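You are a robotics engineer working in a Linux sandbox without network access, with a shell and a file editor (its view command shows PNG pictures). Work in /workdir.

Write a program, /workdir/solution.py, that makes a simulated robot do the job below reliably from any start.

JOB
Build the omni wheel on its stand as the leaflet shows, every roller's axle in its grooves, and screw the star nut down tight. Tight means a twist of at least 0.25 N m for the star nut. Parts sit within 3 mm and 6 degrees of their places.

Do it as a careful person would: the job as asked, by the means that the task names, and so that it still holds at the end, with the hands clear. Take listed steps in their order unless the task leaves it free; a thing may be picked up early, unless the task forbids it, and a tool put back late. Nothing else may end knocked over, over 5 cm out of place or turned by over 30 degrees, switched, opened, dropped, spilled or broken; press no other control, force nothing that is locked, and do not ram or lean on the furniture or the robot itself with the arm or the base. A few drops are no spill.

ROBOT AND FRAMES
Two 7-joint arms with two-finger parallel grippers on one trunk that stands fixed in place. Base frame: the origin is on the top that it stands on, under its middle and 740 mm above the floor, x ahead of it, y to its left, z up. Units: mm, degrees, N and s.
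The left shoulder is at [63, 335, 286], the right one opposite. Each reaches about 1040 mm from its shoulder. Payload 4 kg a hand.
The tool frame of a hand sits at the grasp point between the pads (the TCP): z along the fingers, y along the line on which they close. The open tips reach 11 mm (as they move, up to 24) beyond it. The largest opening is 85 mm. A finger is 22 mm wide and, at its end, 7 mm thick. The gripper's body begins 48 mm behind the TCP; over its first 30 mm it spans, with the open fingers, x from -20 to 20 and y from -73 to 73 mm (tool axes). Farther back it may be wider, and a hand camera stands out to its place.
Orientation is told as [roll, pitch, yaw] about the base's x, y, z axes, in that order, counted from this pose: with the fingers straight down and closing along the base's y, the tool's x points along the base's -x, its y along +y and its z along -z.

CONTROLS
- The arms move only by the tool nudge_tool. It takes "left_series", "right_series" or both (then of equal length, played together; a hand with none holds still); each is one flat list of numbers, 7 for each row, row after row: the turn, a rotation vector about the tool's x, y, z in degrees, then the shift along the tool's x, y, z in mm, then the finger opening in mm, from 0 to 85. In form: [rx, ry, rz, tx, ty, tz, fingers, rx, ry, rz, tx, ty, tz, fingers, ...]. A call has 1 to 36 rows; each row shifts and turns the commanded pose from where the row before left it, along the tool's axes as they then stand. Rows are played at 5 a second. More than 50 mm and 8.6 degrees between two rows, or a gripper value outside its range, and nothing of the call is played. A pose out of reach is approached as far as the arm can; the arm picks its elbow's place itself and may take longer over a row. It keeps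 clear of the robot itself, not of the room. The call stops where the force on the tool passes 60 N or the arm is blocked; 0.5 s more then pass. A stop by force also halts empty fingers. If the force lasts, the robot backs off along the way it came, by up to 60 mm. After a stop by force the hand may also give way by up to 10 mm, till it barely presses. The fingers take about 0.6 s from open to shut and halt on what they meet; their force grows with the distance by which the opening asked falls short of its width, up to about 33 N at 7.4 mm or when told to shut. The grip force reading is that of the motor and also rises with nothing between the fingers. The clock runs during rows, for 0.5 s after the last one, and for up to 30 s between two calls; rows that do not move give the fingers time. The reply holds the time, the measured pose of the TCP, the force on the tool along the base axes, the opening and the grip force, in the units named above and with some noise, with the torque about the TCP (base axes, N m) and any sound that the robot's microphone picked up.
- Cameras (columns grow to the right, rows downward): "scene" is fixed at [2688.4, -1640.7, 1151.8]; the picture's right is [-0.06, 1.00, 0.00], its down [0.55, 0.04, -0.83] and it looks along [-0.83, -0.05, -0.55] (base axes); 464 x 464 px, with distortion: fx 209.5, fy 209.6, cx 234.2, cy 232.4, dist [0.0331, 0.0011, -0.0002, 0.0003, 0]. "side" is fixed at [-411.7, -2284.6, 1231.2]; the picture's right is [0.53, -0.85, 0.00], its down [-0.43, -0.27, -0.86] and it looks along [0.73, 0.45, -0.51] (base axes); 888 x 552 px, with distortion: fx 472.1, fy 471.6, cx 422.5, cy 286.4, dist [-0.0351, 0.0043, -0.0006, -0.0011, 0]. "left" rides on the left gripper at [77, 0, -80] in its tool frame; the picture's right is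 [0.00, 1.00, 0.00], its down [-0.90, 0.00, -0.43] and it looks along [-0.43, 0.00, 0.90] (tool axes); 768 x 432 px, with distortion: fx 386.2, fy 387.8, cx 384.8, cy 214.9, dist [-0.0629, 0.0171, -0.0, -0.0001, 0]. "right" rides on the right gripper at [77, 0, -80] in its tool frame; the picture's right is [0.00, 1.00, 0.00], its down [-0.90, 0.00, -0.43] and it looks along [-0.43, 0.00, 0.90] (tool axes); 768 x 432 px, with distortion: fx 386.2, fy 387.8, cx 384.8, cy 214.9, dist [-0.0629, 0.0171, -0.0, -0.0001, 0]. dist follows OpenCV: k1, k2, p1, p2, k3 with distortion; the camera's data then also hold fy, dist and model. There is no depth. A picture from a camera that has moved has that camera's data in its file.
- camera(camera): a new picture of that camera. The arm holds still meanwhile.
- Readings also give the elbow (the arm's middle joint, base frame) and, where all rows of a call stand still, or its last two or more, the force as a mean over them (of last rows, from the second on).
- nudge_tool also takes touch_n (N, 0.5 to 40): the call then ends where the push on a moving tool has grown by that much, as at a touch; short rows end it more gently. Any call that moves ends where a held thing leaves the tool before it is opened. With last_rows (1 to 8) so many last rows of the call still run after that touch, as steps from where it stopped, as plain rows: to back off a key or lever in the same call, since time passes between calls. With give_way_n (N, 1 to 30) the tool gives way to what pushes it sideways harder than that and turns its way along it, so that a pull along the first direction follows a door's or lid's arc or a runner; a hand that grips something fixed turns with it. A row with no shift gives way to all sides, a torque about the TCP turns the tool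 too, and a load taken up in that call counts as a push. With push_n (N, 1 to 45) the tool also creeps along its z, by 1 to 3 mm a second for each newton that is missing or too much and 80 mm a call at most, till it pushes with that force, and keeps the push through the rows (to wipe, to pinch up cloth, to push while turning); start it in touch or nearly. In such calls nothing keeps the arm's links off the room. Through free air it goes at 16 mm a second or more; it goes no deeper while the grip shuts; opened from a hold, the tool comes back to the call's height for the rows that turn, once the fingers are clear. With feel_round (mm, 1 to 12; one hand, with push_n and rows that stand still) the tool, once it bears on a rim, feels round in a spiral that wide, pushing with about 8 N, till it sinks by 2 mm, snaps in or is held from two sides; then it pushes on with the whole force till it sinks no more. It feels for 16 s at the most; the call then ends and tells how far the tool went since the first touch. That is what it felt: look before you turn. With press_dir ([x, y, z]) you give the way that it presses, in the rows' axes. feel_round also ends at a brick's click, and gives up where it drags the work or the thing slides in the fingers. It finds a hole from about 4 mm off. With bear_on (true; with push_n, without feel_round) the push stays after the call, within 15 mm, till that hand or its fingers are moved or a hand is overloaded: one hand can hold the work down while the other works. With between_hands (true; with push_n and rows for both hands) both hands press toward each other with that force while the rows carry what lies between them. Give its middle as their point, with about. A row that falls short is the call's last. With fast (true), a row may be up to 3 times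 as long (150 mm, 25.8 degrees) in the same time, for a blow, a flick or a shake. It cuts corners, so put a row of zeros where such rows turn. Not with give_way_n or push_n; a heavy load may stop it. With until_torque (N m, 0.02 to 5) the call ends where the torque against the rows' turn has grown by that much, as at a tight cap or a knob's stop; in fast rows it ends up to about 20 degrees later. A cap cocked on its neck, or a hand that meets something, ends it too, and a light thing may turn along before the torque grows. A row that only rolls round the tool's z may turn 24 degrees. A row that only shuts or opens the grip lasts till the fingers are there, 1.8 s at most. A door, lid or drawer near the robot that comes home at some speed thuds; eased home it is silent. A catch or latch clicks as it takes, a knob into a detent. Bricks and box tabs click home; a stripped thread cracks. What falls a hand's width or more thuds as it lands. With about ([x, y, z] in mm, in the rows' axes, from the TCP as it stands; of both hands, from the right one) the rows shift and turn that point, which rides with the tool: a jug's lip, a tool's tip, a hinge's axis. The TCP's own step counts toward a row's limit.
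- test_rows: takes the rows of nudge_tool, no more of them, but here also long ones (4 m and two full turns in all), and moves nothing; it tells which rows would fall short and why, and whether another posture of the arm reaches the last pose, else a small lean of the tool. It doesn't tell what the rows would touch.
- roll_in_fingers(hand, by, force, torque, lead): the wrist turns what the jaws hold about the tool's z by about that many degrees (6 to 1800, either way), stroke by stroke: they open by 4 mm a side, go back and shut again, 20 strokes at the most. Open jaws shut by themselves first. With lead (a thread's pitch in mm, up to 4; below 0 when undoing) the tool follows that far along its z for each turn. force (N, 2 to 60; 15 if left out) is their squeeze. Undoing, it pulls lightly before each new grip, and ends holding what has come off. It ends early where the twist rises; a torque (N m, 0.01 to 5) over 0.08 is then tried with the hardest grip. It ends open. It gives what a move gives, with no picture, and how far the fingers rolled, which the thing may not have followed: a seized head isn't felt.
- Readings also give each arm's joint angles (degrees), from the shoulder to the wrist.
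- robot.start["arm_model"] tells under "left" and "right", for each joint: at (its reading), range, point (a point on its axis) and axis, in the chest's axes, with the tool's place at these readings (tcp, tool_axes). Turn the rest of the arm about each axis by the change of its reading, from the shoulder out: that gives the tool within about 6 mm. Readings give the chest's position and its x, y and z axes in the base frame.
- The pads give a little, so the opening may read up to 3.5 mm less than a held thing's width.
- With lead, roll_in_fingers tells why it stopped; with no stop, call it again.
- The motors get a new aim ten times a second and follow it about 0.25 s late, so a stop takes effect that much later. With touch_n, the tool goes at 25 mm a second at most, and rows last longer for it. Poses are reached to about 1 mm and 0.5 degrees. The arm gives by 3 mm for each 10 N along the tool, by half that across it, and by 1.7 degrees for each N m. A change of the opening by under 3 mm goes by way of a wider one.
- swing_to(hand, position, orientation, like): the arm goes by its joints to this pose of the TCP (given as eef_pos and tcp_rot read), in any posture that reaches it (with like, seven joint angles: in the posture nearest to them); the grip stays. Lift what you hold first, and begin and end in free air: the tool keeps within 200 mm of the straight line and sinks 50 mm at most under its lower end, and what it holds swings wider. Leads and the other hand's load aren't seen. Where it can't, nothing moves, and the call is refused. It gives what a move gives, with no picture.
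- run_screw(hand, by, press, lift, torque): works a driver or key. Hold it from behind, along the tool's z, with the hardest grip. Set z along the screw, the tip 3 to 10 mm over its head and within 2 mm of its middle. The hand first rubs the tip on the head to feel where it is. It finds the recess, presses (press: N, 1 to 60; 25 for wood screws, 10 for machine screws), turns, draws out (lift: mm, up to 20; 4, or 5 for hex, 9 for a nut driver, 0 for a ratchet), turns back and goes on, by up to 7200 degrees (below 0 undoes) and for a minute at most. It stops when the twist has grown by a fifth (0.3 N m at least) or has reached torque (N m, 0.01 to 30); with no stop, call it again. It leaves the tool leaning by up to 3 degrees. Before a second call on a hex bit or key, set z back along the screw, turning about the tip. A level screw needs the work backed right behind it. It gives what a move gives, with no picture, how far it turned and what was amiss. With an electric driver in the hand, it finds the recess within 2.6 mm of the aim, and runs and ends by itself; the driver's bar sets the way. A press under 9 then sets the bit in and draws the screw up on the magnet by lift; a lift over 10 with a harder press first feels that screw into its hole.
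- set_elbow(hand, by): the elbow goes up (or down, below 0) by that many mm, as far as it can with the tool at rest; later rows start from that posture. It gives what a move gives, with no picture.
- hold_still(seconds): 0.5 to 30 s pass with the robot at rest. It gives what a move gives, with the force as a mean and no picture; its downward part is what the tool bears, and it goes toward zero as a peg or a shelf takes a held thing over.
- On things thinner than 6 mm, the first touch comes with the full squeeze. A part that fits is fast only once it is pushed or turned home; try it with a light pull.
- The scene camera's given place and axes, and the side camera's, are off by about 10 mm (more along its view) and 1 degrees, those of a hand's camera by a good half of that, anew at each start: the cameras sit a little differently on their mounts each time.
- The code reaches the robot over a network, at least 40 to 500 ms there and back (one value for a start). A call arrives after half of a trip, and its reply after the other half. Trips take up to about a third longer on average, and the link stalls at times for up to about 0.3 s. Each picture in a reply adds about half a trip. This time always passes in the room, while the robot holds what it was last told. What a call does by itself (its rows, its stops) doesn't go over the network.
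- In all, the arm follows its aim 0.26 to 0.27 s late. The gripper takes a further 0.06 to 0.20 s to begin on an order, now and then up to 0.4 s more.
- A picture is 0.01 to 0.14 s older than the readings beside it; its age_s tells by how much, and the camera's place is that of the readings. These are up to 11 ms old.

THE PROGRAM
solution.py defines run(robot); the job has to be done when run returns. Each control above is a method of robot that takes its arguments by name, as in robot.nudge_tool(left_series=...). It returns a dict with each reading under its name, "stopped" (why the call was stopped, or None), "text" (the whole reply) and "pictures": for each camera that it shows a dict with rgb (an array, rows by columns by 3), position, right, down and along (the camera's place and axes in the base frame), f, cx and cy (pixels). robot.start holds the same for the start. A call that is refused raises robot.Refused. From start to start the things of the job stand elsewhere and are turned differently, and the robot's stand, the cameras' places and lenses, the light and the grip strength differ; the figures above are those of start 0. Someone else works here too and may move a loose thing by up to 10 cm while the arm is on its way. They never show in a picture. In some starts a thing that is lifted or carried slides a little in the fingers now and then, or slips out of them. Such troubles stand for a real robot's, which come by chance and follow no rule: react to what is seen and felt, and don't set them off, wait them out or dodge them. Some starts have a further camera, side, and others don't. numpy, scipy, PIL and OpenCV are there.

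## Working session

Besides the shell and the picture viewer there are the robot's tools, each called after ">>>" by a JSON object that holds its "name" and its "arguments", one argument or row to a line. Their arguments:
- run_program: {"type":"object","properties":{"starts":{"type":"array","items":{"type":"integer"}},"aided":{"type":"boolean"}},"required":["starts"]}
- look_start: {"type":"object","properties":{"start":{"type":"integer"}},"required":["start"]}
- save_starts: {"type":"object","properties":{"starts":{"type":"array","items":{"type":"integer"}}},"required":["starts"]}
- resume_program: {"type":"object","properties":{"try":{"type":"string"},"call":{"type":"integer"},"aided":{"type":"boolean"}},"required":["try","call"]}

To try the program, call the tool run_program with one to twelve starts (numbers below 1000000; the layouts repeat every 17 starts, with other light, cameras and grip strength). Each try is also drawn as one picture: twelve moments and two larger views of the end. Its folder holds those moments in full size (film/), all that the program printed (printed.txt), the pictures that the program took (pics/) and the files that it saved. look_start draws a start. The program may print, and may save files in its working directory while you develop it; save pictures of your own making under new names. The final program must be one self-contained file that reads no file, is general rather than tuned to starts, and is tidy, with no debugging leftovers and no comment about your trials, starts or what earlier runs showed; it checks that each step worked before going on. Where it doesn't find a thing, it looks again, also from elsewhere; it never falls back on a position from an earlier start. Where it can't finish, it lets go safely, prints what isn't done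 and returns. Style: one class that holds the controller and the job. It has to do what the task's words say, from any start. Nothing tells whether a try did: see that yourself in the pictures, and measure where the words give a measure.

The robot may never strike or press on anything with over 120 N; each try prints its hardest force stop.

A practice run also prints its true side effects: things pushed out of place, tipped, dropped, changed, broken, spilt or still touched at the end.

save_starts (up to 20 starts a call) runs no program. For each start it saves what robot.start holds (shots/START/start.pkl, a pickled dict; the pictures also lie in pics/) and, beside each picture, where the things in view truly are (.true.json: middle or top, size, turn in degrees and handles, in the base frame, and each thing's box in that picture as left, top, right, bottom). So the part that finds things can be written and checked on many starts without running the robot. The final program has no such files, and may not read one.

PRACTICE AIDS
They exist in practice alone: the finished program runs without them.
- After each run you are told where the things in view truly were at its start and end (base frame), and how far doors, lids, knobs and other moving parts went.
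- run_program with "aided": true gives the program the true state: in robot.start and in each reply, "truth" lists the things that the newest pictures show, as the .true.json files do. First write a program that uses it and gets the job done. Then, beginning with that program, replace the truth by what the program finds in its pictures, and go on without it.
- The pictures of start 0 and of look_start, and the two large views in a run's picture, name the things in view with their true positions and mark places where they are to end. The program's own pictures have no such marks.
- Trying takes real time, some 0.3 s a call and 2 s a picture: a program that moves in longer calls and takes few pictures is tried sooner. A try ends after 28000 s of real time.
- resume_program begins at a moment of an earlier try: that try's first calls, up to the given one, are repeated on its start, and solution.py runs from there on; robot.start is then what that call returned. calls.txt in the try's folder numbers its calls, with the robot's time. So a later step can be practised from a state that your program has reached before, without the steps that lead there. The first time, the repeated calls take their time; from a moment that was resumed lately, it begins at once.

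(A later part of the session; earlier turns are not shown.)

>>> {"name": "run_program", "arguments": {
  "starts": [68,69,70,71,72,73,74,78,80,82,83,84]
}}

```text
start 68: the program ran to its end; ended at 1200 s after 520 calls; force stops 0; side effects: none; picture: runs/029_start68/film.png
truly, at the start (base frame, mm): wheel stand middle [510.0, -138.0, 69.0], turned 0.0 degrees; rubber roller middle [204.0, -125.0, 29.0], turned -1.0 degrees; rubber roller middle [202.0, -185.0, 29.0], turned -1.0 degrees; rubber roller middle [201.0, -245.0, 29.0], turned -1.0 degrees; rubber roller middle [200.0, -305.0, 29.0], turned -1.0 degrees; rubber roller middle [306.0, -128.0, 29.0], turned -1.0 degrees; rubber roller middle [304.0, -188.0, 29.0], turned -1.0 degrees; rubber roller middle [303.0, -248.0, 29.0], turned -1.0 degrees; rubber roller middle [302.0, -308.0, 29.0], turned -1.0 degrees; wheel plate middle [667.0, -272.0, 19.0], turned -21.0 degrees; wheel plate middle [704.0, -122.0, 28.0], turned -8.0 degrees; wheel plate middle [888.0, -227.0, 22.0], turned -23.0 degrees; star nut middle [516.0, -298.0, 10.0], turned 107.0 degrees; omni wheel leaflet middle [452.0, 105.0, 133.0], turned 9.0 degrees; omni wheel parts board middle [776.0, -200.0, 5.0], turned -2.0 degrees
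truly, at the end (base frame, mm): wheel stand middle [510.0, -138.0, 69.0], turned 0.0 degrees; rubber roller middle [477.0, -104.0, 92.0], turned -135.0 degrees; rubber roller middle [542.0, -105.0, 92.0], turned 135.0 degrees; rubber roller middle [477.0, -170.0, 92.0], turned -45.0 degrees; rubber roller middle [542.0, -170.0, 92.0], turned 45.0 degrees; rubber roller middle [556.0, -138.0, 56.0], turned 90.0 degrees; rubber roller middle [510.0, -92.0, 56.0], turned 180.0 degrees; rubber roller middle [464.0, -138.0, 56.0], turned -90.0 degrees; rubber roller middle [510.0, -184.0, 56.0], turned 0.0 degrees; wheel plate middle [510.0, -138.0, 51.0], turned 0.0 degrees; wheel plate middle [510.0, -137.0, 78.0], turned 0.0 degrees; wheel plate middle [510.0, -138.0, 108.0], turned 0.0 degrees; star nut middle [510.0, -138.0, 129.0], turned 72.0 degrees; omni wheel leaflet middle [452.0, 105.0, 133.0], turned 9.0 degrees; omni wheel parts board middle [249.0, -216.0, 16.0], turned -1.0 degrees; omni wheel parts board middle [776.0, -200.0, 5.0], turned -2.0 degrees
calls 520 real 2793 cpu 95

start 69: the program ran to its end; ended at 1334 s after 539 calls; force stops 0; side effects: none; picture: runs/029_start69/film.png
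truly, at the start (base frame, mm): wheel stand middle [513.0, -94.0, 69.0], turned -164.0 degrees; rubber roller middle [210.0, -123.0, 29.0], turned -4.0 degrees; rubber roller middle [206.0, -183.0, 29.0], turned -4.0 degrees; rubber roller middle [202.0, -243.0, 29.0], turned -4.0 degrees; rubber roller middle [199.0, -303.0, 29.0], turned -4.0 degrees; rubber roller middle [312.0, -129.0, 29.0], turned -4.0 degrees; rubber roller middle [308.0, -189.0, 29.0], turned -4.0 degrees; rubber roller middle [304.0, -249.0, 29.0], turned -4.0 degrees; rubber roller middle [301.0, -309.0, 29.0], turned -4.0 degrees; wheel plate middle [492.0, -312.0, 9.0], turned 25.0 degrees; wheel plate middle [679.0, -307.0, 28.0], turned -39.0 degrees; wheel plate middle [891.0, -242.0, 22.0], turned -115.0 degrees; star nut middle [702.0, -29.0, 14.0], turned -91.0 degrees; omni wheel leaflet middle [436.0, 124.0, 133.0], turned 5.0 degrees; omni wheel parts board middle [255.0, -215.0, 16.0], turned -4.0 degrees
truly, at the end (base frame, mm): wheel stand middle [513.0, -94.0, 69.0], turned -164.0 degrees; rubber roller middle [469.0, -107.0, 56.0], turned -74.0 degrees; rubber roller middle [535.0, -53.0, 92.0], turned 151.0 degrees; rubber roller middle [473.0, -71.0, 92.0], turned -118.0 degrees; rubber roller middle [491.0, -134.0, 92.0], turned -29.0 degrees; rubber roller middle [526.0, -138.0, 56.0], turned 16.0 degrees; rubber roller middle [556.0, -81.0, 56.0], turned 106.0 degrees; rubber roller middle [500.0, -50.0, 56.0], turned -164.0 degrees; rubber roller middle [554.0, -115.0, 92.0], turned 61.0 degrees; wheel plate middle [513.0, -94.0, 51.0], turned 16.0 degrees; wheel plate middle [513.0, -93.0, 78.0], turned 16.0 degrees; wheel plate middle [513.0, -93.0, 108.0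], turned -74.0 degrees; star nut middle [513.0, -94.0, 129.0], turned -95.0 degrees; omni wheel leaflet middle [436.0, 124.0, 133.0], turned 5.0 degrees; omni wheel parts board middle [770.0, -188.0, 5.0], turned 0.0 degrees; omni wheel parts board middle [264.0, -216.0, 16.0], turned -2.0 degrees
truly, parts that move: brown mailer left inner wall turns from 90 (shut) to 0 (open) degrees: 0 at the start, 0 to 0 on the way, 0 at the end
calls 539 real 2862 cpu 104

start 70: the program ran to its end; ended at 1076 s after 406 calls; force stops 0; side effects: none; picture: runs/029_start70/film.png
truly, at the start (base frame, mm): wheel stand middle [523.0, -105.0, 69.0], turned 3.0 degrees; rubber roller middle [193.0, -118.0, 29.0], turned 2.0 degrees; rubber roller middle [195.0, -178.0, 29.0], turned 2.0 degrees; rubber roller middle [198.0, -238.0, 29.0], turned 2.0 degrees; rubber roller middle [200.0, -298.0, 29.0], turned 2.0 degrees; rubber roller middle [295.0, -114.0, 29.0], turned 2.0 degrees; rubber roller middle [297.0, -174.0, 29.0], turned 2.0 degrees; rubber roller middle [300.0, -234.0, 29.0], turned 2.0 degrees; rubber roller middle [302.0, -294.0, 29.0], turned 2.0 degrees; wheel plate middle [490.0, -274.0, 9.0], turned -146.0 degrees; wheel plate middle [689.0, -136.0, 28.0], turned -8.0 degrees; wheel plate middle [865.0, -330.0, 22.0], turned -85.0 degrees; star nut middle [643.0, -324.0, 20.0], turned 48.0 degrees; omni wheel leaflet middle [526.0, 132.0, 133.0], turned -14.0 degrees; omni wheel parts board middle [247.0, -205.0, 16.0], turned 2.0 degrees; omni wheel parts board middle [762.0, -213.0, 5.0], turned -2.0 degrees
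truly, at the end (base frame, mm): wheel stand middle [523.0, -105.0, 69.0], turned 3.0 degrees; rubber roller middle [525.0, -151.0, 56.0], turned 3.0 degrees; rubber roller middle [553.0, -70.0, 92.0], turned 139.0 degrees; rubber roller middle [492.0, -139.0, 92.0], turned -42.0 degrees; rubber roller middle [557.0, -136.0, 92.0], turned 48.0 degrees; rubber roller middle [476.0, -109.0, 56.0], turned -87.0 degrees; rubber roller middle [569.0, -102.0, 56.0], turned 93.0 degrees; rubber roller middle [519.0, -60.0, 56.0], turned -177.0 degrees; rubber roller middle [488.0, -74.0, 92.0], turned -132.0 degrees; wheel plate middle [522.0, -106.0, 51.0], turned -177.0 degrees; wheel plate middle [522.0, -105.0, 78.0], turned 3.0 degrees; wheel plate middle [523.0, -105.0, 108.0], turned -87.0 degrees; star nut middle [523.0, -105.0, 129.0], turned 8.0 degrees; omni wheel leaflet middle [526.0, 132.0, 133.0], turned -14.0 degrees; omni wheel parts board middle [762.0, -213.0, 5.0], turned -2.0 degrees; omni wheel parts board middle [248.0, -205.0, 16.0], turned 2.0 degrees
calls 406 real 2557 cpu 81

start 71: the program ran to its end; ended at 1066 s after 392 calls; force stops 0; side effects: none; picture: runs/029_start71/film.png
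truly, at the start (base frame, mm): wheel stand middle [493.0, -291.0, 69.0], turned -161.0 degrees; rubber roller middle [203.0, -127.0, 29.0], turned 5.0 degrees; rubber roller middle [208.0, -187.0, 29.0], turned 5.0 degrees; rubber roller middle [213.0, -246.0, 29.0], turned 5.0 degrees; rubber roller middle [218.0, -306.0, 29.0], turned 5.0 degrees; rubber roller middle [304.0, -118.0, 29.0], turned 5.0 degrees; rubber roller middle [310.0, -178.0, 29.0], turned 5.0 degrees; rubber roller middle [315.0, -237.0, 29.0], turned 5.0 degrees; rubber roller middle [320.0, -297.0, 29.0], turned 5.0 degrees; wheel plate middle [681.0, -292.0, 19.0], turned -169.0 degrees; wheel plate middle [648.0, -116.0, 28.0], turned 174.0 degrees; wheel plate middle [820.0, -101.0, 22.0], turned 102.0 degrees; star nut middle [900.0, -251.0, 20.0], turned 125.0 degrees; omni wheel leaflet middle [462.0, 89.0, 133.0], turned 4.0 degrees; omni wheel parts board middle [261.0, -211.0, 16.0], turned 5.0 degrees; omni wheel parts board middle [776.0, -212.0, 5.0], turned 6.0 degrees
truly, at the end (base frame, mm): wheel stand middle [493.0, -291.0, 69.0], turned -162.0 degrees; rubber roller middle [514.0, -250.0, 92.0], turned 153.0 degrees; rubber roller middle [452.0, -270.0, 92.0], turned -117.0 degrees; rubber roller middle [471.0, -331.0, 92.0], turned -27.0 degrees; rubber roller middle [533.0, -312.0, 92.0], turned 63.0 degrees; rubber roller middle [449.0, -304.0, 56.0], turned -72.0 degrees; rubber roller middle [536.0, -277.0, 56.0], turned 108.0 degrees; rubber roller middle [479.0, -248.0, 56.0], turned -162.0 degrees; rubber roller middle [507.0, -335.0, 56.0], turned 18.0 degrees; wheel plate middle [492.0, -291.0, 51.0], turned -162.0 degrees; wheel plate middle [493.0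, -291.0, 78.0], turned -162.0 degrees; wheel plate middle [493.0, -291.0, 108.0], turned 108.0 degrees; star nut middle [493.0, -291.0, 129.0], turned 27.0 degrees; omni wheel parts board middle [262.0, -211.0, 16.0], turned 5.0 degrees; omni wheel leaflet middle [462.0, 89.0, 133.0], turned 4.0 degrees; omni wheel parts board middle [776.0, -212.0, 5.0], turned 6.0 degrees
calls 392 real 2576 cpu 77

start 72: the program ran to its end; ended at 921 s after 378 calls; force stops 0; side effects: none; picture: runs/029_start72/film.png
truly, at the start (base frame, mm): wheel stand middle [491.0, -139.0, 69.0], turned 0.0 degrees; rubber roller middle [204.0, -273.0, 29.0], turned -1.0 degrees; rubber roller middle [310.0, -96.0, 29.0], turned -1.0 degrees; rubber roller middle [309.0, -156.0, 29.0], turned -1.0 degrees; rubber roller middle [307.0, -216.0, 29.0], turned -1.0 degrees; rubber roller middle [306.0, -276.0, 29.0], turned -1.0 degrees; wheel plate middle [677.0, -313.0, 19.0], turned 101.0 degrees; wheel plate middle [739.0, -121.0, 28.0], turned -56.0 degrees; wheel plate middle [954.0, -123.0, 22.0], turned -165.0 degrees; star nut middle [973.0, -275.0, 12.0], turned 125.0 degrees; omni wheel leaflet middle [420.0, 120.0, 133.0], turned -10.0 degrees; omni wheel parts board middle [257.0, -184.0, 16.0], turned -1.0 degrees; omni wheel parts board middle [815.0, -177.0, 5.0], turned -1.0 degrees; green main board middle [510.0, 32.0, -176.0], turned 90.0 degrees
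truly, at the end (base frame, mm): wheel stand middle [491.0, -139.0, 69.0], turned 0.0 degrees; rubber roller middle [458.0, -172.0, 92.0], turned -45.0 degrees; rubber roller middle [458.0, -106.0, 92.0], turned -135.0 degrees; rubber roller middle [523.0, -171.0, 92.0], turned 45.0 degrees; rubber roller middle [524.0, -106.0, 92.0], turned 135.0 degrees; rubber roller middle [538.0, -138.0, 56.0], turned -90.0 degrees; rubber roller middle [446.0, -139.0, 56.0], turned -90.0 degrees; rubber roller middle [492.0, -186.0, 56.0], turned 0.0 degrees; wheel plate middle [492.0, -139.0, 51.0], turned 90.0 degrees; wheel plate middle [491.0, -139.0, 78.0], turned -90.0 degrees; wheel plate middle [491.0, -139.0, 108.0], turned 180.0 degrees; star nut middle [973.0, -275.0, 12.0], turned 125.0 degrees; omni wheel leaflet middle [420.0, 120.0, 133.0], turned -10.0 degrees; omni wheel parts board middle [255.0, -184.0, 16.0], turned -2.0 degrees
truly, parts that move: brown mailer left inner wall turns from 90 (shut) to 0 (open) degrees: 0 at the start, 0 to 0 on the way, 0 at the end; brown mailer left outer wall turns from 90 (shut) to 0 (open) degrees: -0 at the start, -0 to -0 on the way, -0 at the end; brown mailer left lid wing turns from 90 (shut) to 0 (open) degrees: 0 at the start, 0 to 0 on the way, 0 at the end; brown mailer tuck flap turns from 90 (shut) to 0 (open) degrees: -0 at the start, -0 to -0 on the way, -0 at the end; brown mailer lid turns from 90 (shut) to 0 (open) degrees: -0 at the start, -0 to -0 on the way, -0 at the end
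Stopped because no star nut was found that the hand can take. Not done: putting the star nut on, tightening the star nut.
calls 378 real 1666 cpu 187

start 73: the program ran to its end; ended at 997 s after 435 calls; force stops 0; side effects: none; picture: runs/029_start73/film.png
truly, at the start (base frame, mm): wheel stand middle [511.0, -255.0, 69.0], turned 163.0 degrees; rubber roller middle [188.0, -127.0, 29.0], turned 9.0 degrees; rubber roller middle [198.0, -186.0, 29.0], turned 9.0 degrees; rubber roller middle [207.0, -245.0, 29.0], turned 9.0 degrees; rubber roller middle [217.0, -304.0, 29.0], turned 9.0 degrees; rubber roller middle [289.0, -110.0, 29.0], turned 9.0 degrees; rubber roller middle [298.0, -170.0, 29.0], turned 9.0 degrees; rubber roller middle [308.0, -229.0, 29.0], turned 9.0 degrees; rubber roller middle [317.0, -288.0, 29.0], turned 9.0 degrees; wheel plate middle [689.0, -333.0, 19.0], turned 91.0 degrees; wheel plate middle [705.0, -124.0, 28.0], turned -5.0 degrees; wheel plate middle [883.0, -155.0, 22.0], turned 82.0 degrees; star nut middle [816.0, -20.0, 10.0], turned 50.0 degrees; omni wheel leaflet middle [518.0, 85.0, 133.0], turned 2.0 degrees; omni wheel parts board middle [781.0, -198.0, 5.0], turned 1.0 degrees
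truly, at the end (base frame, mm): wheel stand middle [511.0, -255.0, 69.0], turned 163.0 degrees; rubber roller middle [488.0, -214.0, 92.0], turned -152.0 degrees; rubber roller middle [470.0, -276.0, 92.0], turned -62.0 degrees; rubber roller middle [532.0, -295.0, 92.0], turned 28.0 degrees; rubber roller middle [551.0, -232.0, 92.0], turned -62.0 degrees; rubber roller middle [554.0, -267.0, 56.0], turned 73.0 degrees; rubber roller middle [523.0, -211.0, 56.0], turned 163.0 degrees; rubber roller middle [466.0, -242.0, 56.0], turned -107.0 degrees; rubber roller middle [497.0, -300.0, 56.0], turned -17.0 degrees; wheel plate middle [511.0, -255.0, 51.0], turned 73.0 degrees; wheel plate middle [510.0, -254.0, 78.0], turned -17.0 degrees; wheel plate middle [510.0, -254.0, 108.0], turned -17.0 degrees; star nut middle [511.0, -255.0, 129.0], turned 21.0 degrees; omni wheel parts board middle [253.0, -207.0, 16.0], turned 9.0 degrees; omni wheel leaflet middle [518.0, 85.0, 133.0], turned 2.0 degrees; omni wheel parts board middle [781.0, -198.0, 5.0], turned 1.0 degrees
truly, parts that move: brown mailer left lid wing turns from 90 (shut) to 0 (open) degrees: 0 at the start, 0 to 0 on the way, 0 at the end; brown mailer left front ear turns from 90 (shut) to 0 (open) degrees: -0 at the start, -0 to -0 on the way, -0 at the end
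calls 435 real 2454 cpu 84

start 74: the program ran to its end; ended at 992 s after 386 calls; force stops 0; side effects: none; picture: runs/029_start74/film.png
truly, at the start (base frame, mm): wheel stand middle [498.0, -121.0, 69.0], turned 164.0 degrees; rubber roller middle [185.0, -101.0, 29.0], turned 7.0 degrees; rubber roller middle [192.0, -161.0, 29.0], turned 7.0 degrees; rubber roller middle [199.0, -220.0, 29.0], turned 7.0 degrees; rubber roller middle [206.0, -280.0, 29.0], turned 7.0 degrees; rubber roller middle [286.0, -89.0, 29.0], turned 7.0 degrees; rubber roller middle [293.0, -149.0, 29.0], turned 7.0 degrees; rubber roller middle [300.0, -208.0, 29.0], turned 7.0 degrees; rubber roller middle [307.0, -268.0, 29.0], turned 7.0 degrees; wheel plate middle [749.0, -325.0, 19.0], turned -114.0 degrees; wheel plate middle [719.0, -117.0, 28.0], turned -10.0 degrees; wheel plate middle [882.0, -62.0, 22.0], turned 78.0 degrees; star nut middle [539.0, -251.0, 10.0], turned 176.0 degrees; omni wheel leaflet middle [530.0, 153.0, 133.0], turned 18.0 degrees
truly, at the end (base frame, mm): wheel stand middle [498.0, -121.0, 69.0], turned 164.0 degrees; rubber roller middle [459.0, -144.0, 92.0], turned -60.0 degrees; rubber roller middle [476.0, -81.0, 92.0], turned -150.0 degrees; rubber roller middle [521.0, -161.0, 92.0], turned 30.0 degrees; rubber roller middle [538.0, -99.0, 92.0], turned 120.0 degrees; rubber roller middle [542.0, -133.0, 56.0], turned -105.0 degrees; rubber roller middle [511.0, -77.0, 56.0], turned 164.0 degrees; rubber roller middle [454.0, -109.0, 56.0], turned -106.0 degrees; rubber roller middle [486.0, -166.0, 56.0], turned -16.0 degrees; wheel plate middle [499.0, -121.0, 51.0], turned -106.0 degrees; wheel plate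 middle [498.0, -121.0, 78.0], turned -15.0 degrees; wheel plate middle [498.0, -121.0, 108.0], turned 165.0 degrees; star nut middle [498.0, -121.0, 129.0], turned 144.0 degrees; omni wheel leaflet middle [530.0, 153.0, 133.0], turned 18.0 degrees; omni wheel parts board middle [246.0, -184.0, 16.0], turned 7.0 degrees; omni wheel parts board middle [789.0, -197.0, 5.0], turned -4.0 degrees
truly, parts that move: brown mailer left lid wing turns from 90 (shut) to 0 (open) degrees: 0 at the start, 0 to 0 on the way, 0 at the end
calls 386 real 2532 cpu 75

start 78: the program ran to its end; ended at 1027 s after 404 calls; force stops 0; side effects: none; picture: runs/029_start78/film.png
truly, at the start (base frame, mm): wheel stand middle [508.0, -276.0, 69.0], turned 147.0 degrees; rubber roller middle [225.0, -109.0, 29.0], turned -11.0 degrees; rubber roller middle [214.0, -168.0, 29.0], turned -11.0 degrees; rubber roller middle [203.0, -227.0, 29.0], turned -11.0 degrees; rubber roller middle [191.0, -286.0, 29.0], turned -11.0 degrees; rubber roller middle [325.0, -129.0, 29.0], turned -11.0 degrees; rubber roller middle [314.0, -188.0, 29.0], turned -11.0 degrees; rubber roller middle [303.0, -246.0, 29.0], turned -11.0 degrees; rubber roller middle [291.0, -305.0, 29.0], turned -11.0 degrees; wheel plate middle [701.0, -239.0, 19.0], turned 7.0 degrees; wheel plate middle [693.0, -90.0, 28.0], turned -3.0 degrees; wheel plate middle [922.0, -120.0, 21.0], turned 138.0 degrees; star nut middle [834.0, -296.0, 20.0], turned 41.0 degrees; omni wheel leaflet middle [526.0, 148.0, 133.0], turned 3.0 degrees; omni wheel parts board middle [258.0, -207.0, 16.0], turned -11.0 degrees
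truly, at the end (base frame, mm): wheel stand middle [508.0, -276.0, 69.0], turned 147.0 degrees; rubber roller middle [498.0, -232.0, 92.0], turned -168.0 degrees; rubber roller middle [463.0, -286.0, 92.0], turned -78.0 degrees; rubber roller middle [518.0, -321.0, 92.0], turned 12.0 degrees; rubber roller middle [553.0, -267.0, 92.0], turned 102.0 degrees; rubber roller middle [484.0, -315.0, 56.0], turned 147.0 degrees; rubber roller middle [470.0, -251.0, 56.0], turned -123.0 degrees; rubber roller middle [534.0, -237.0, 56.0], turned 147.0 degrees; rubber roller middle [548.0, -301.0, 56.0], turned 57.0 degrees; wheel plate middle [509.0, -276.0, 51.0], turned -33.0 degrees; wheel plate middle [508.0, -276.0, 78.0], turned -33.0 degrees; wheel plate middle [508.0, -276.0, 108.0], turned 57.0 degrees; star nut middle [508.0, -276.0, 129.0], turned 6.0 degrees; omni wheel leaflet middle [526.0, 148.0, 133.0], turned 3.0 degrees; omni wheel parts board middle [259.0, -207.0, 16.0], turned -11.0 degrees; omni wheel parts board middle [772.0, -161.0, 5.0], turned 3.0 degrees
truly, parts that move: brown mailer left inner wall turns from 90 (shut) to 0 (open) degrees: 0 at the start, 0 to 0 on the way, 0 at the end; brown mailer left lid wing turns from 90 (shut) to 0 (open) degrees: 0 at the start, 0 to 0 on the way, 0 at the end; brown mailer left front ear turns from 90 (shut) to 0 (open) degrees: -0 at the start, -0 to -0 on the way, -0 at the end
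calls 404 real 2477 cpu 82

start 80: the program ran to its end; ended at 1667 s after 718 calls; force stops 0; side effects: none; picture: runs/029_start80/film.png
truly, at the start (base frame, mm): wheel stand middle [486.0, -283.0, 69.0], turned -8.0 degrees; rubber roller middle [187.0, -132.0, 29.0], turned 11.0 degrees; rubber roller middle [199.0, -191.0, 29.0], turned 11.0 degrees; rubber roller middle [210.0, -250.0, 29.0], turned 11.0 degrees; rubber roller middle [221.0, -309.0, 29.0], turned 11.0 degrees; rubber roller middle [288.0, -113.0, 29.0], turned 11.0 degrees; rubber roller middle [299.0, -172.0, 29.0], turned 11.0 degrees; rubber roller middle [310.0, -231.0, 29.0], turned 11.0 degrees; rubber roller middle [321.0, -290.0, 29.0], turned 11.0 degrees; wheel plate middle [672.0, -290.0, 19.0], turned -128.0 degrees; wheel plate middle [506.0, -88.0, 18.0], turned 56.0 degrees; wheel plate middle [855.0, -179.0, 22.0], turned 106.0 degrees; star nut middle [866.0, -338.0, 20.0], turned 5.0 degrees; omni wheel leaflet middle [505.0, 156.0, 133.0], turned 5.0 degrees; omni wheel parts board middle [793.0, -188.0, 5.0], turned -5.0 degrees
truly, at the end (base frame, mm): wheel stand middle [486.0, -283.0, 69.0], turned -8.0 degrees; rubber roller middle [523.0, -255.0, 92.0], turned 127.0 degrees; rubber roller middle [458.0, -246.0, 92.0], turned -143.0 degrees; rubber roller middle [513.0, -320.0, 92.0], turned 37.0 degrees; rubber roller middle [450.0, -311.0, 92.0], turned 127.0 degrees; rubber roller middle [532.0, -289.0, 56.0], turned -98.0 degrees; rubber roller middle [441.0, -276.0, 56.0], turned -98.0 degrees; rubber roller middle [480.0, -329.0, 56.0], turned -8.0 degrees; rubber roller middle [493.0, -237.0, 56.0], turned -8.0 degrees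; wheel plate middle [486.0, -283.0, 51.0], turned -98.0 degrees; wheel plate middle [486.0, -283.0, 78.0], turned -8.0 degrees; wheel plate middle [486.0, -283.0, 108.0], turned 82.0 degrees; star nut middle [486.0, -283.0, 129.0], turned -89.0 degrees; omni wheel leaflet middle [505.0, 156.0, 133.0], turned 5.0 degrees; omni wheel parts board middle [256.0, -177.0, 16.0], turned 18.0 degrees; omni wheel parts board middle [793.0, -188.0, 5.0], turned -5.0 degrees
truly, parts that move: brown mailer left lid wing turns from 90 (shut) to 0 (open) degrees: 0 at the start, 0 to 0 on the way, 0 at the end
calls 717 real 3595 cpu 142

start 82: the program ran to its end; ended at 962 s after 420 calls; force stops 0; side effects: none; picture: runs/029_start82/film.png
truly, at the start (base frame, mm): wheel stand middle [501.0, -209.0, 69.0], turned 120.0 degrees; rubber roller middle [208.0, -123.0, 29.0], turned -1.0 degrees; rubber roller middle [207.0, -183.0, 29.0], turned -1.0 degrees; rubber roller middle [207.0, -243.0, 29.0], turned -1.0 degrees; rubber roller middle [206.0, -303.0, 29.0], turned -1.0 degrees; rubber roller middle [310.0, -124.0, 29.0], turned -1.0 degrees; rubber roller middle [309.0, -184.0, 29.0], turned -1.0 degrees; rubber roller middle [309.0, -244.0, 29.0], turned -1.0 degrees; rubber roller middle [308.0, -304.0, 29.0], turned -1.0 degrees; wheel plate middle [716.0, -263.0, 19.0], turned -97.0 degrees; wheel plate middle [689.0, -113.0, 28.0], turned -3.0 degrees; wheel plate middle [864.0, -47.0, 22.0], turned -71.0 degrees; star nut middle [906.0, -188.0, 20.0], turned -147.0 degrees; omni wheel leaflet middle [457.0, 118.0, 133.0], turned 10.0 degrees; omni wheel parts board middle [258.0, -212.0, 16.0], turned -1.0 degrees
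truly, at the end (base frame, mm): wheel stand middle [501.0, -209.0, 69.0], turned 120.0 degrees; rubber roller middle [512.0, -164.0, 92.0], turned 166.0 degrees; rubber roller middle [456.0, -197.0, 92.0], turned -104.0 degrees; rubber roller middle [489.0, -254.0, 92.0], turned -14.0 degrees; rubber roller middle [546.0, -220.0, 92.0], turned 76.0 degrees; rubber roller middle [462.0, -232.0, 56.0], turned -59.0 degrees; rubber roller middle [541.0, -186.0, 56.0], turned 121.0 degrees; rubber roller middle [478.0, -170.0, 56.0], turned -150.0 degrees; rubber roller middle [526.0, -248.0, 56.0], turned 30.0 degrees; wheel plate middle [502.0, -209.0, 51.0], turned -59.0 degrees; wheel plate middle [501.0, -209.0, 78.0], turned 31.0 degrees; wheel plate middle [501.0, -209.0, 108.0], turned -59.0 degrees; star nut middle [501.0, -209.0, 129.0], turned -140.0 degrees; omni wheel leaflet middle [457.0, 118.0, 133.0], turned 10.0 degrees; omni wheel parts board middle [256.0, -212.0, 16.0], turned 0.0 degrees; omni wheel parts board middle [768.0, -185.0, 5.0], turned 3.0 degrees
truly, parts that move: brown mailer left lid wing turns from 90 (shut) to 0 (open) degrees: 0 at the start, 0 to 0 on the way, 0 at the end
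calls 420 real 2478 cpu 86

start 83: the program ran to its end; ended at 964 s after 424 calls; force stops 0; side effects: none; picture: runs/029_start83/film.png
truly, at the start (base frame, mm): wheel stand middle [510.0, -138.0, 69.0], turned 0.0 degrees; rubber roller middle [237.0, -105.0, 29.0], turned -15.0 degrees; rubber roller middle [221.0, -163.0, 29.0], turned -15.0 degrees; rubber roller middle [206.0, -221.0, 29.0], turned -15.0 degrees; rubber roller middle [190.0, -278.0, 29.0], turned -15.0 degrees; rubber roller middle [336.0, -132.0, 29.0], turned -15.0 degrees; rubber roller middle [320.0, -190.0, 29.0], turned -15.0 degrees; rubber roller middle [304.0, -248.0, 29.0], turned -15.0 degrees; rubber roller middle [288.0, -305.0, 29.0], turned -15.0 degrees; wheel plate middle [691.0, -301.0, 19.0], turned 73.0 degrees; wheel plate middle [694.0, -122.0, 28.0], turned -7.0 degrees; wheel plate middle [883.0, -136.0, 22.0], turned 38.0 degrees; star nut middle [532.0, -264.0, 10.0], turned -167.0 degrees; omni wheel leaflet middle [495.0, 97.0, 133.0], turned -4.0 degrees; omni wheel parts board middle [768.0, -198.0, 5.0], turned -1.0 degrees
truly, at the end (base frame, mm): wheel stand middle [510.0, -138.0, 69.0], turned 0.0 degrees; rubber roller middle [477.0, -106.0, 92.0], turned -134.0 degrees; rubber roller middle [479.0, -172.0, 92.0], turned -43.0 degrees; rubber roller middle [543.0, -170.0, 92.0], turned 46.0 degrees; rubber roller middle [542.0, -105.0, 92.0], turned 136.0 degrees; rubber roller middle [510.0, -92.0, 56.0], turned 1.0 degrees; rubber roller middle [512.0, -184.0, 56.0], turned 1.0 degrees; rubber roller middle [465.0, -139.0, 56.0], turned -89.0 degrees; rubber roller middle [556.0, -137.0, 56.0], turned 91.0 degrees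; wheel plate middle [510.0, -138.0, 51.0], turned 91.0 degrees; wheel plate middle [510.0, -138.0, 78.0], turned 1.0 degrees; wheel plate middle [510.0, -138.0, 108.0], turned 91.0 degrees; star nut middle [510.0, -138.0, 129.0], turned 163.0 degrees; omni wheel leaflet middle [495.0, 97.0, 133.0], turned -4.0 degrees; omni wheel parts board middle [264.0, -205.0, 16.0], turned -16.0 degrees; omni wheel parts board middle [768.0, -198.0, 5.0], turned -1.0 degrees
truly, parts that move: brown mailer left lid wing turns from 90 (shut) to 0 (open) degrees: 0 at the start, 0 to 0 on the way, 0 at the end
calls 424 real 2525 cpu 82

start 84: the program ran to its end; ended at 218 s after 100 calls; force stops 0; side effects: omni inner on the floor; picture: runs/029_start84/film.png
truly, at the start (base frame, mm): wheel stand middle [517.0, -185.0, 69.0], turned 162.0 degrees; rubber roller middle [201.0, -143.0, 29.0], turned 15.0 degrees; rubber roller middle [216.0, -201.0, 29.0], turned 15.0 degrees; rubber roller middle [231.0, -259.0, 29.0], turned 15.0 degrees; rubber roller middle [246.0, -317.0, 29.0], turned 15.0 degrees; rubber roller middle [299.0, -117.0, 29.0], turned 15.0 degrees; rubber roller middle [315.0, -175.0, 29.0], turned 15.0 degrees; rubber roller middle [330.0, -233.0, 29.0], turned 15.0 degrees; rubber roller middle [345.0, -291.0, 29.0], turned 15.0 degrees; wheel plate middle [721.0, -334.0, 19.0], turned -96.0 degrees; wheel plate middle [710.0, -126.0, 28.0], turned -10.0 degrees; wheel plate middle [894.0, -140.0, 22.0], turned -89.0 degrees; star nut middle [837.0, -377.0, 10.0], turned 120.0 degrees; omni wheel leaflet middle [535.0, 121.0, 133.0], turned -3.0 degrees; omni wheel parts board middle [273.0, -216.0, 16.0], turned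 15.0 degrees
truly, at the end (base frame, mm): wheel stand middle [517.0, -185.0, 69.0], turned 162.0 degrees; rubber roller middle [201.0, -143.0, 29.0], turned 15.0 degrees; rubber roller middle [216.0, -201.0, 29.0], turned 15.0 degrees; rubber roller middle [231.0, -259.0, 29.0], turned 15.0 degrees; rubber roller middle [246.0, -317.0, 29.0], turned 15.0 degrees; rubber roller middle [299.0, -117.0, 29.0], turned 15.0 degrees; rubber roller middle [315.0, -175.0, 29.0], turned 15.0 degrees; rubber roller middle [330.0, -233.0, 29.0], turned 15.0 degrees; rubber roller middle [345.0, -291.0, 29.0], turned 15.0 degrees; wheel plate middle [686.0, -478.0, -731.0], turned 119.0 degrees; wheel plate middle [710.0, -126.0, 28.0], turned -10.0 degrees; wheel plate middle [894.0, -140.0, 22.0], turned -89.0 degrees; star nut middle [837.0, -377.0, 10.0], turned 120.0 degrees; omni wheel leaflet middle [535.0, 121.0, 133.0], turned -3.0 degrees; omni wheel parts board middle [273.0, -216.0, 16.0], turned 15.0 degrees
Stopped because no orange plate was found that the hand can take. Not done: the orange plate, the lower rollers, the white plate, the upper rollers, the yellow plate, putting the star nut on, tightening the star nut.
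calls 100 real 476 cpu 47
```

```bash
cd /workdir && python3 sm.py 029_start84 029_start72 029_start80 029_start68 029_start69 | cut -c1-200
```

```text
== 029_start84 press 
1  nudge2 [430.8 -451.0 300.8] F[0.0 -0.5 0.0] [20 15 49 95 -11 75 -149] 
47 grasp orange  nudge6 [716.4 -384.9 133.6] F[-0.2 1.0 -0.4]  the held thing left the tool
!! Mishap the orange plate slipped (call 47)
!! see_on_stand -> None (call 60)
!! Unfinished no orange plate was found that the hand can take (call 100)
== 029_start72 press 
1  nudge3 [413.8 -352.8 302.5] F[-0.6 -0.3 0.0] [116 -41 77 101 40 90 137] 
!! Unfinished no star nut was found that the hand can take (call 378)
== 029_start80 press 
180 lay_roller orange swing0 [388.2 -135.8 225.2] F[1.1 -0.6 0.2]  stopped (right hand): the held thing left the tool
!! Mishap the roller slipped (call 180)
!! touch_roller -> None (call 189)
213 grasp roller  nudge6 [342.2 -104.6 97.7] F[0.0 0.0 0.5]  the held thing left the tool
!! Mishap the roller slipped (call 213)
!! touch_roller -> None (call 223)
302 lay_roller white  swing0 [281.6 -118.9 225.7] F[0.2 0.4 0.0]  stopped (right hand): the held thing left the tool
!! Mishap the roller slipped (call 302)
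!! touch_roller -> None (call 311)
335 grasp roller  nudge6 [252.0 -95.6 146.7] F[-0.7 0.4 0.3]  the held thing left the tool
!! Mishap the roller slipped (call 335)
!! touch_roller -> None (call 345)
grasp -> False
grasp -> False
grasp -> False
grasp -> False
!! Refused swing_to it found no way there; nothing moved {'hand': 'right', 'position': [449.93823038446493, -310.47390530049597, 225.0], 'orientation'
grasp -> False
grasp -> False
grasp -> False
grasp -> False
grasp -> False
grasp -> False
grasp -> False
grasp -> False
== 029_start68 press 
1  nudge2 [497.0 -564.9 262.4] F[-0.8 0.1 -0.6] [-7 30 35 80 -17 76 -137] 
45 grasp orange  nudge6 [648.8 -318.8 134.2] F[0.1 0.0 -0.2]  the held thing left the tool
!! Mishap the orange plate slipped (call 45)
!! see_on_stand -> None (call 58)
247 thread_on  np.flo nudge2 [694.2 -111.0 227.0] F[0.5 -0.4 -0.3]  the held thing left the tool
!! Mishap the white plate slipped (call 247)
!! see_on_stand -> None (call 257)
424 grasp yellow  nudge6 [833.0 -204.0 140.2] F[0.1 -0.9 -0.7]  the held thing left the tool
!! Mishap the yellow plate slipped (call 424)
!! see_on_stand -> None (call 435)
508 tighten_nut  nudge16 [510.3 -138.4 153.3] F[-1.4 -1.7 4.6] [49 38 42 92 -28 61 -60] 
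512 tighten_nut  roll_0 [510.1 -137.1 148.7] F[0.1 -0.2 0.3] [46 36 36 93 -24 58 -122] ['fingers rolled: 900.0' 'strokes: 6']
515 tighten_nut  roll_0 [509.8 -137.1 147.1] F[-0.6 0.5 -0.3] [53 40 50 93 -34 62 -174] ['fingers rolled: 780.0' 'strokes: 5']
516 tighten_nut  roll_0 [509.9 -137.8 146.4] F[0.4 0.1 -0.1] [43 36 32 92 -21 58 -121] the twist at the wrist rose to the torque asked for ['fingers rolled: 320.0' 'strokes: 5' 'stopped: the twis
517 tighten_nut  roll_0 [504.6 -138.8 149.2] F[-0.2 0.5 0.2] [55 41 54 94 -36 64 -175] it turns too hard or the strokes slip at about 0.65 N m ['fingers rolled: 570.0' 'strokes: 5' 'stopped: it
== 029_start69 press 
1  nudge2 [273.6 -743.7 275.5] F[-0.1 0.5 -0.1] [-85 27 -34 83 15 75 -131] 
233 lay_roller white  swing0 [388.7 -191.9 232.2] F[-0.5 0.7 -0.3]  stopped (right hand): the held thing left the tool
!! Mishap the roller slipped (call 233)
!! touch_roller -> None (call 242)
grasp -> False
grasp -> False
grasp -> False
grasp -> False
grasp -> False
grasp -> False
grasp -> False
grasp -> False
grasp -> False
grasp -> False
grasp -> False
450 grasp roller  nudge3 [353.1 -209.8 39.3] F[-6.6 -1.5 15.5]  
524 tighten_nut  nudge16 [512.6 -93.8 153.8] F[-1.3 -0.2 3.7] [53 40 44 88 -30 64 -45] 
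529 tighten_nut  roll_0 [512.9 -93.7 149.7] F[-0.8 0.2 0.0] [46 38 32 87 -23 61 -111] ['fingers rolled: 900.0' 'strokes: 6']
531 tighten_nut  roll_0 [513.2 -93.6 147.5] F[-0.7 0.6 -0.3] [55 42 46 88 -32 64 -174] ['fingers rolled: 790.0' 'strokes: 5']
532 tighten_nut  roll_0 [512.8 -94.3 146.7] F[0.8 -0.6 0.8]  the twist at the wrist rose to the torque asked for ['fingers rolled: 320.0' 'strokes: 4' 'stopped: the twis
536 tighten_nut  roll_0 [512.8 -93.3 147.3] F[-0.2 -1.1 0.3]  the twist at the wrist rose to the torque asked for ['fingers rolled: 0.0' 'strokes: 2' 'stopped: the twist 
```

```bash
cd /workdir && cat lg.py; grep -n "at call" runs/029_start84/log.txt | head -40
```

```text
import sys,glob,re
f=sorted(glob.glob(f'runs/{sys.argv[1]}*/**/log.txt',recursive=True))[0]
a=int(sys.argv[2]) if len(sys.argv)>2 else 0; b=int(sys.argv[3]) if len(sys.argv)>3 else 10**6
opt=sys.argv[4] if len(sys.argv)>4 else ''
n=0
for l in open(f):
    m=re.match(r'  (\d+) ',l)
    if m: n=int(m.group(1))
    m2=re.search(r'at call (\d+)',l)
    if m2: n=int(m2.group(1))
    if a<=n<=b:
        if 'q' not in opt: l=re.sub(r' q\[.*?\]','',l)
        if 'm' not in opt: l=re.sub(r' M\[.*?\]','',l)
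        if 'n' in opt and m and 'touch' not in l.split(']')[-1] and not l.rstrip().endswith("']"): continue
        if 'camera' in l and m and 'c' not in opt: continue
        l=re.sub(r"'(hardest press|stops so far|the left upper)[^']*',? ?",'',l).replace('[]','').replace('stopped in row 1 (right hand): ',''); l=re.sub('; the commanded.*','',l)
        l=re.sub(r' +',' ',l.replace(', ',' ').replace('[ ','[').replace("'",'')).rstrip()
        print(l[:260])
3:find_stand [] at call 2
49:survey [''] at call 28
92:add_bottom_plate [] at call 38
93:add_plate ['orange plate'] at call 38
94:fetch ['orange plate', ''] at call 38
100:grasp ['orange plate', ''] at call 41
108:free_hand [''] at call 47
109:let_go [16.0, 40] at call 47
113:follow_stand [] at call 50
119:see_on_stand ['orange plate', '', np.float64(37.8), np.float64(44.8)] at call 53
130:search ['orange plate'] at call 60
131:follow_stand [] at call 60
138:survey [''] at call 64
148:fetch ['orange plate', ''] at call 73
149:survey ['', ''] at call 73
159:survey ['', ''] at call 82
169:survey ['', ''] at call 91
180:free_hand [] at call 100
```

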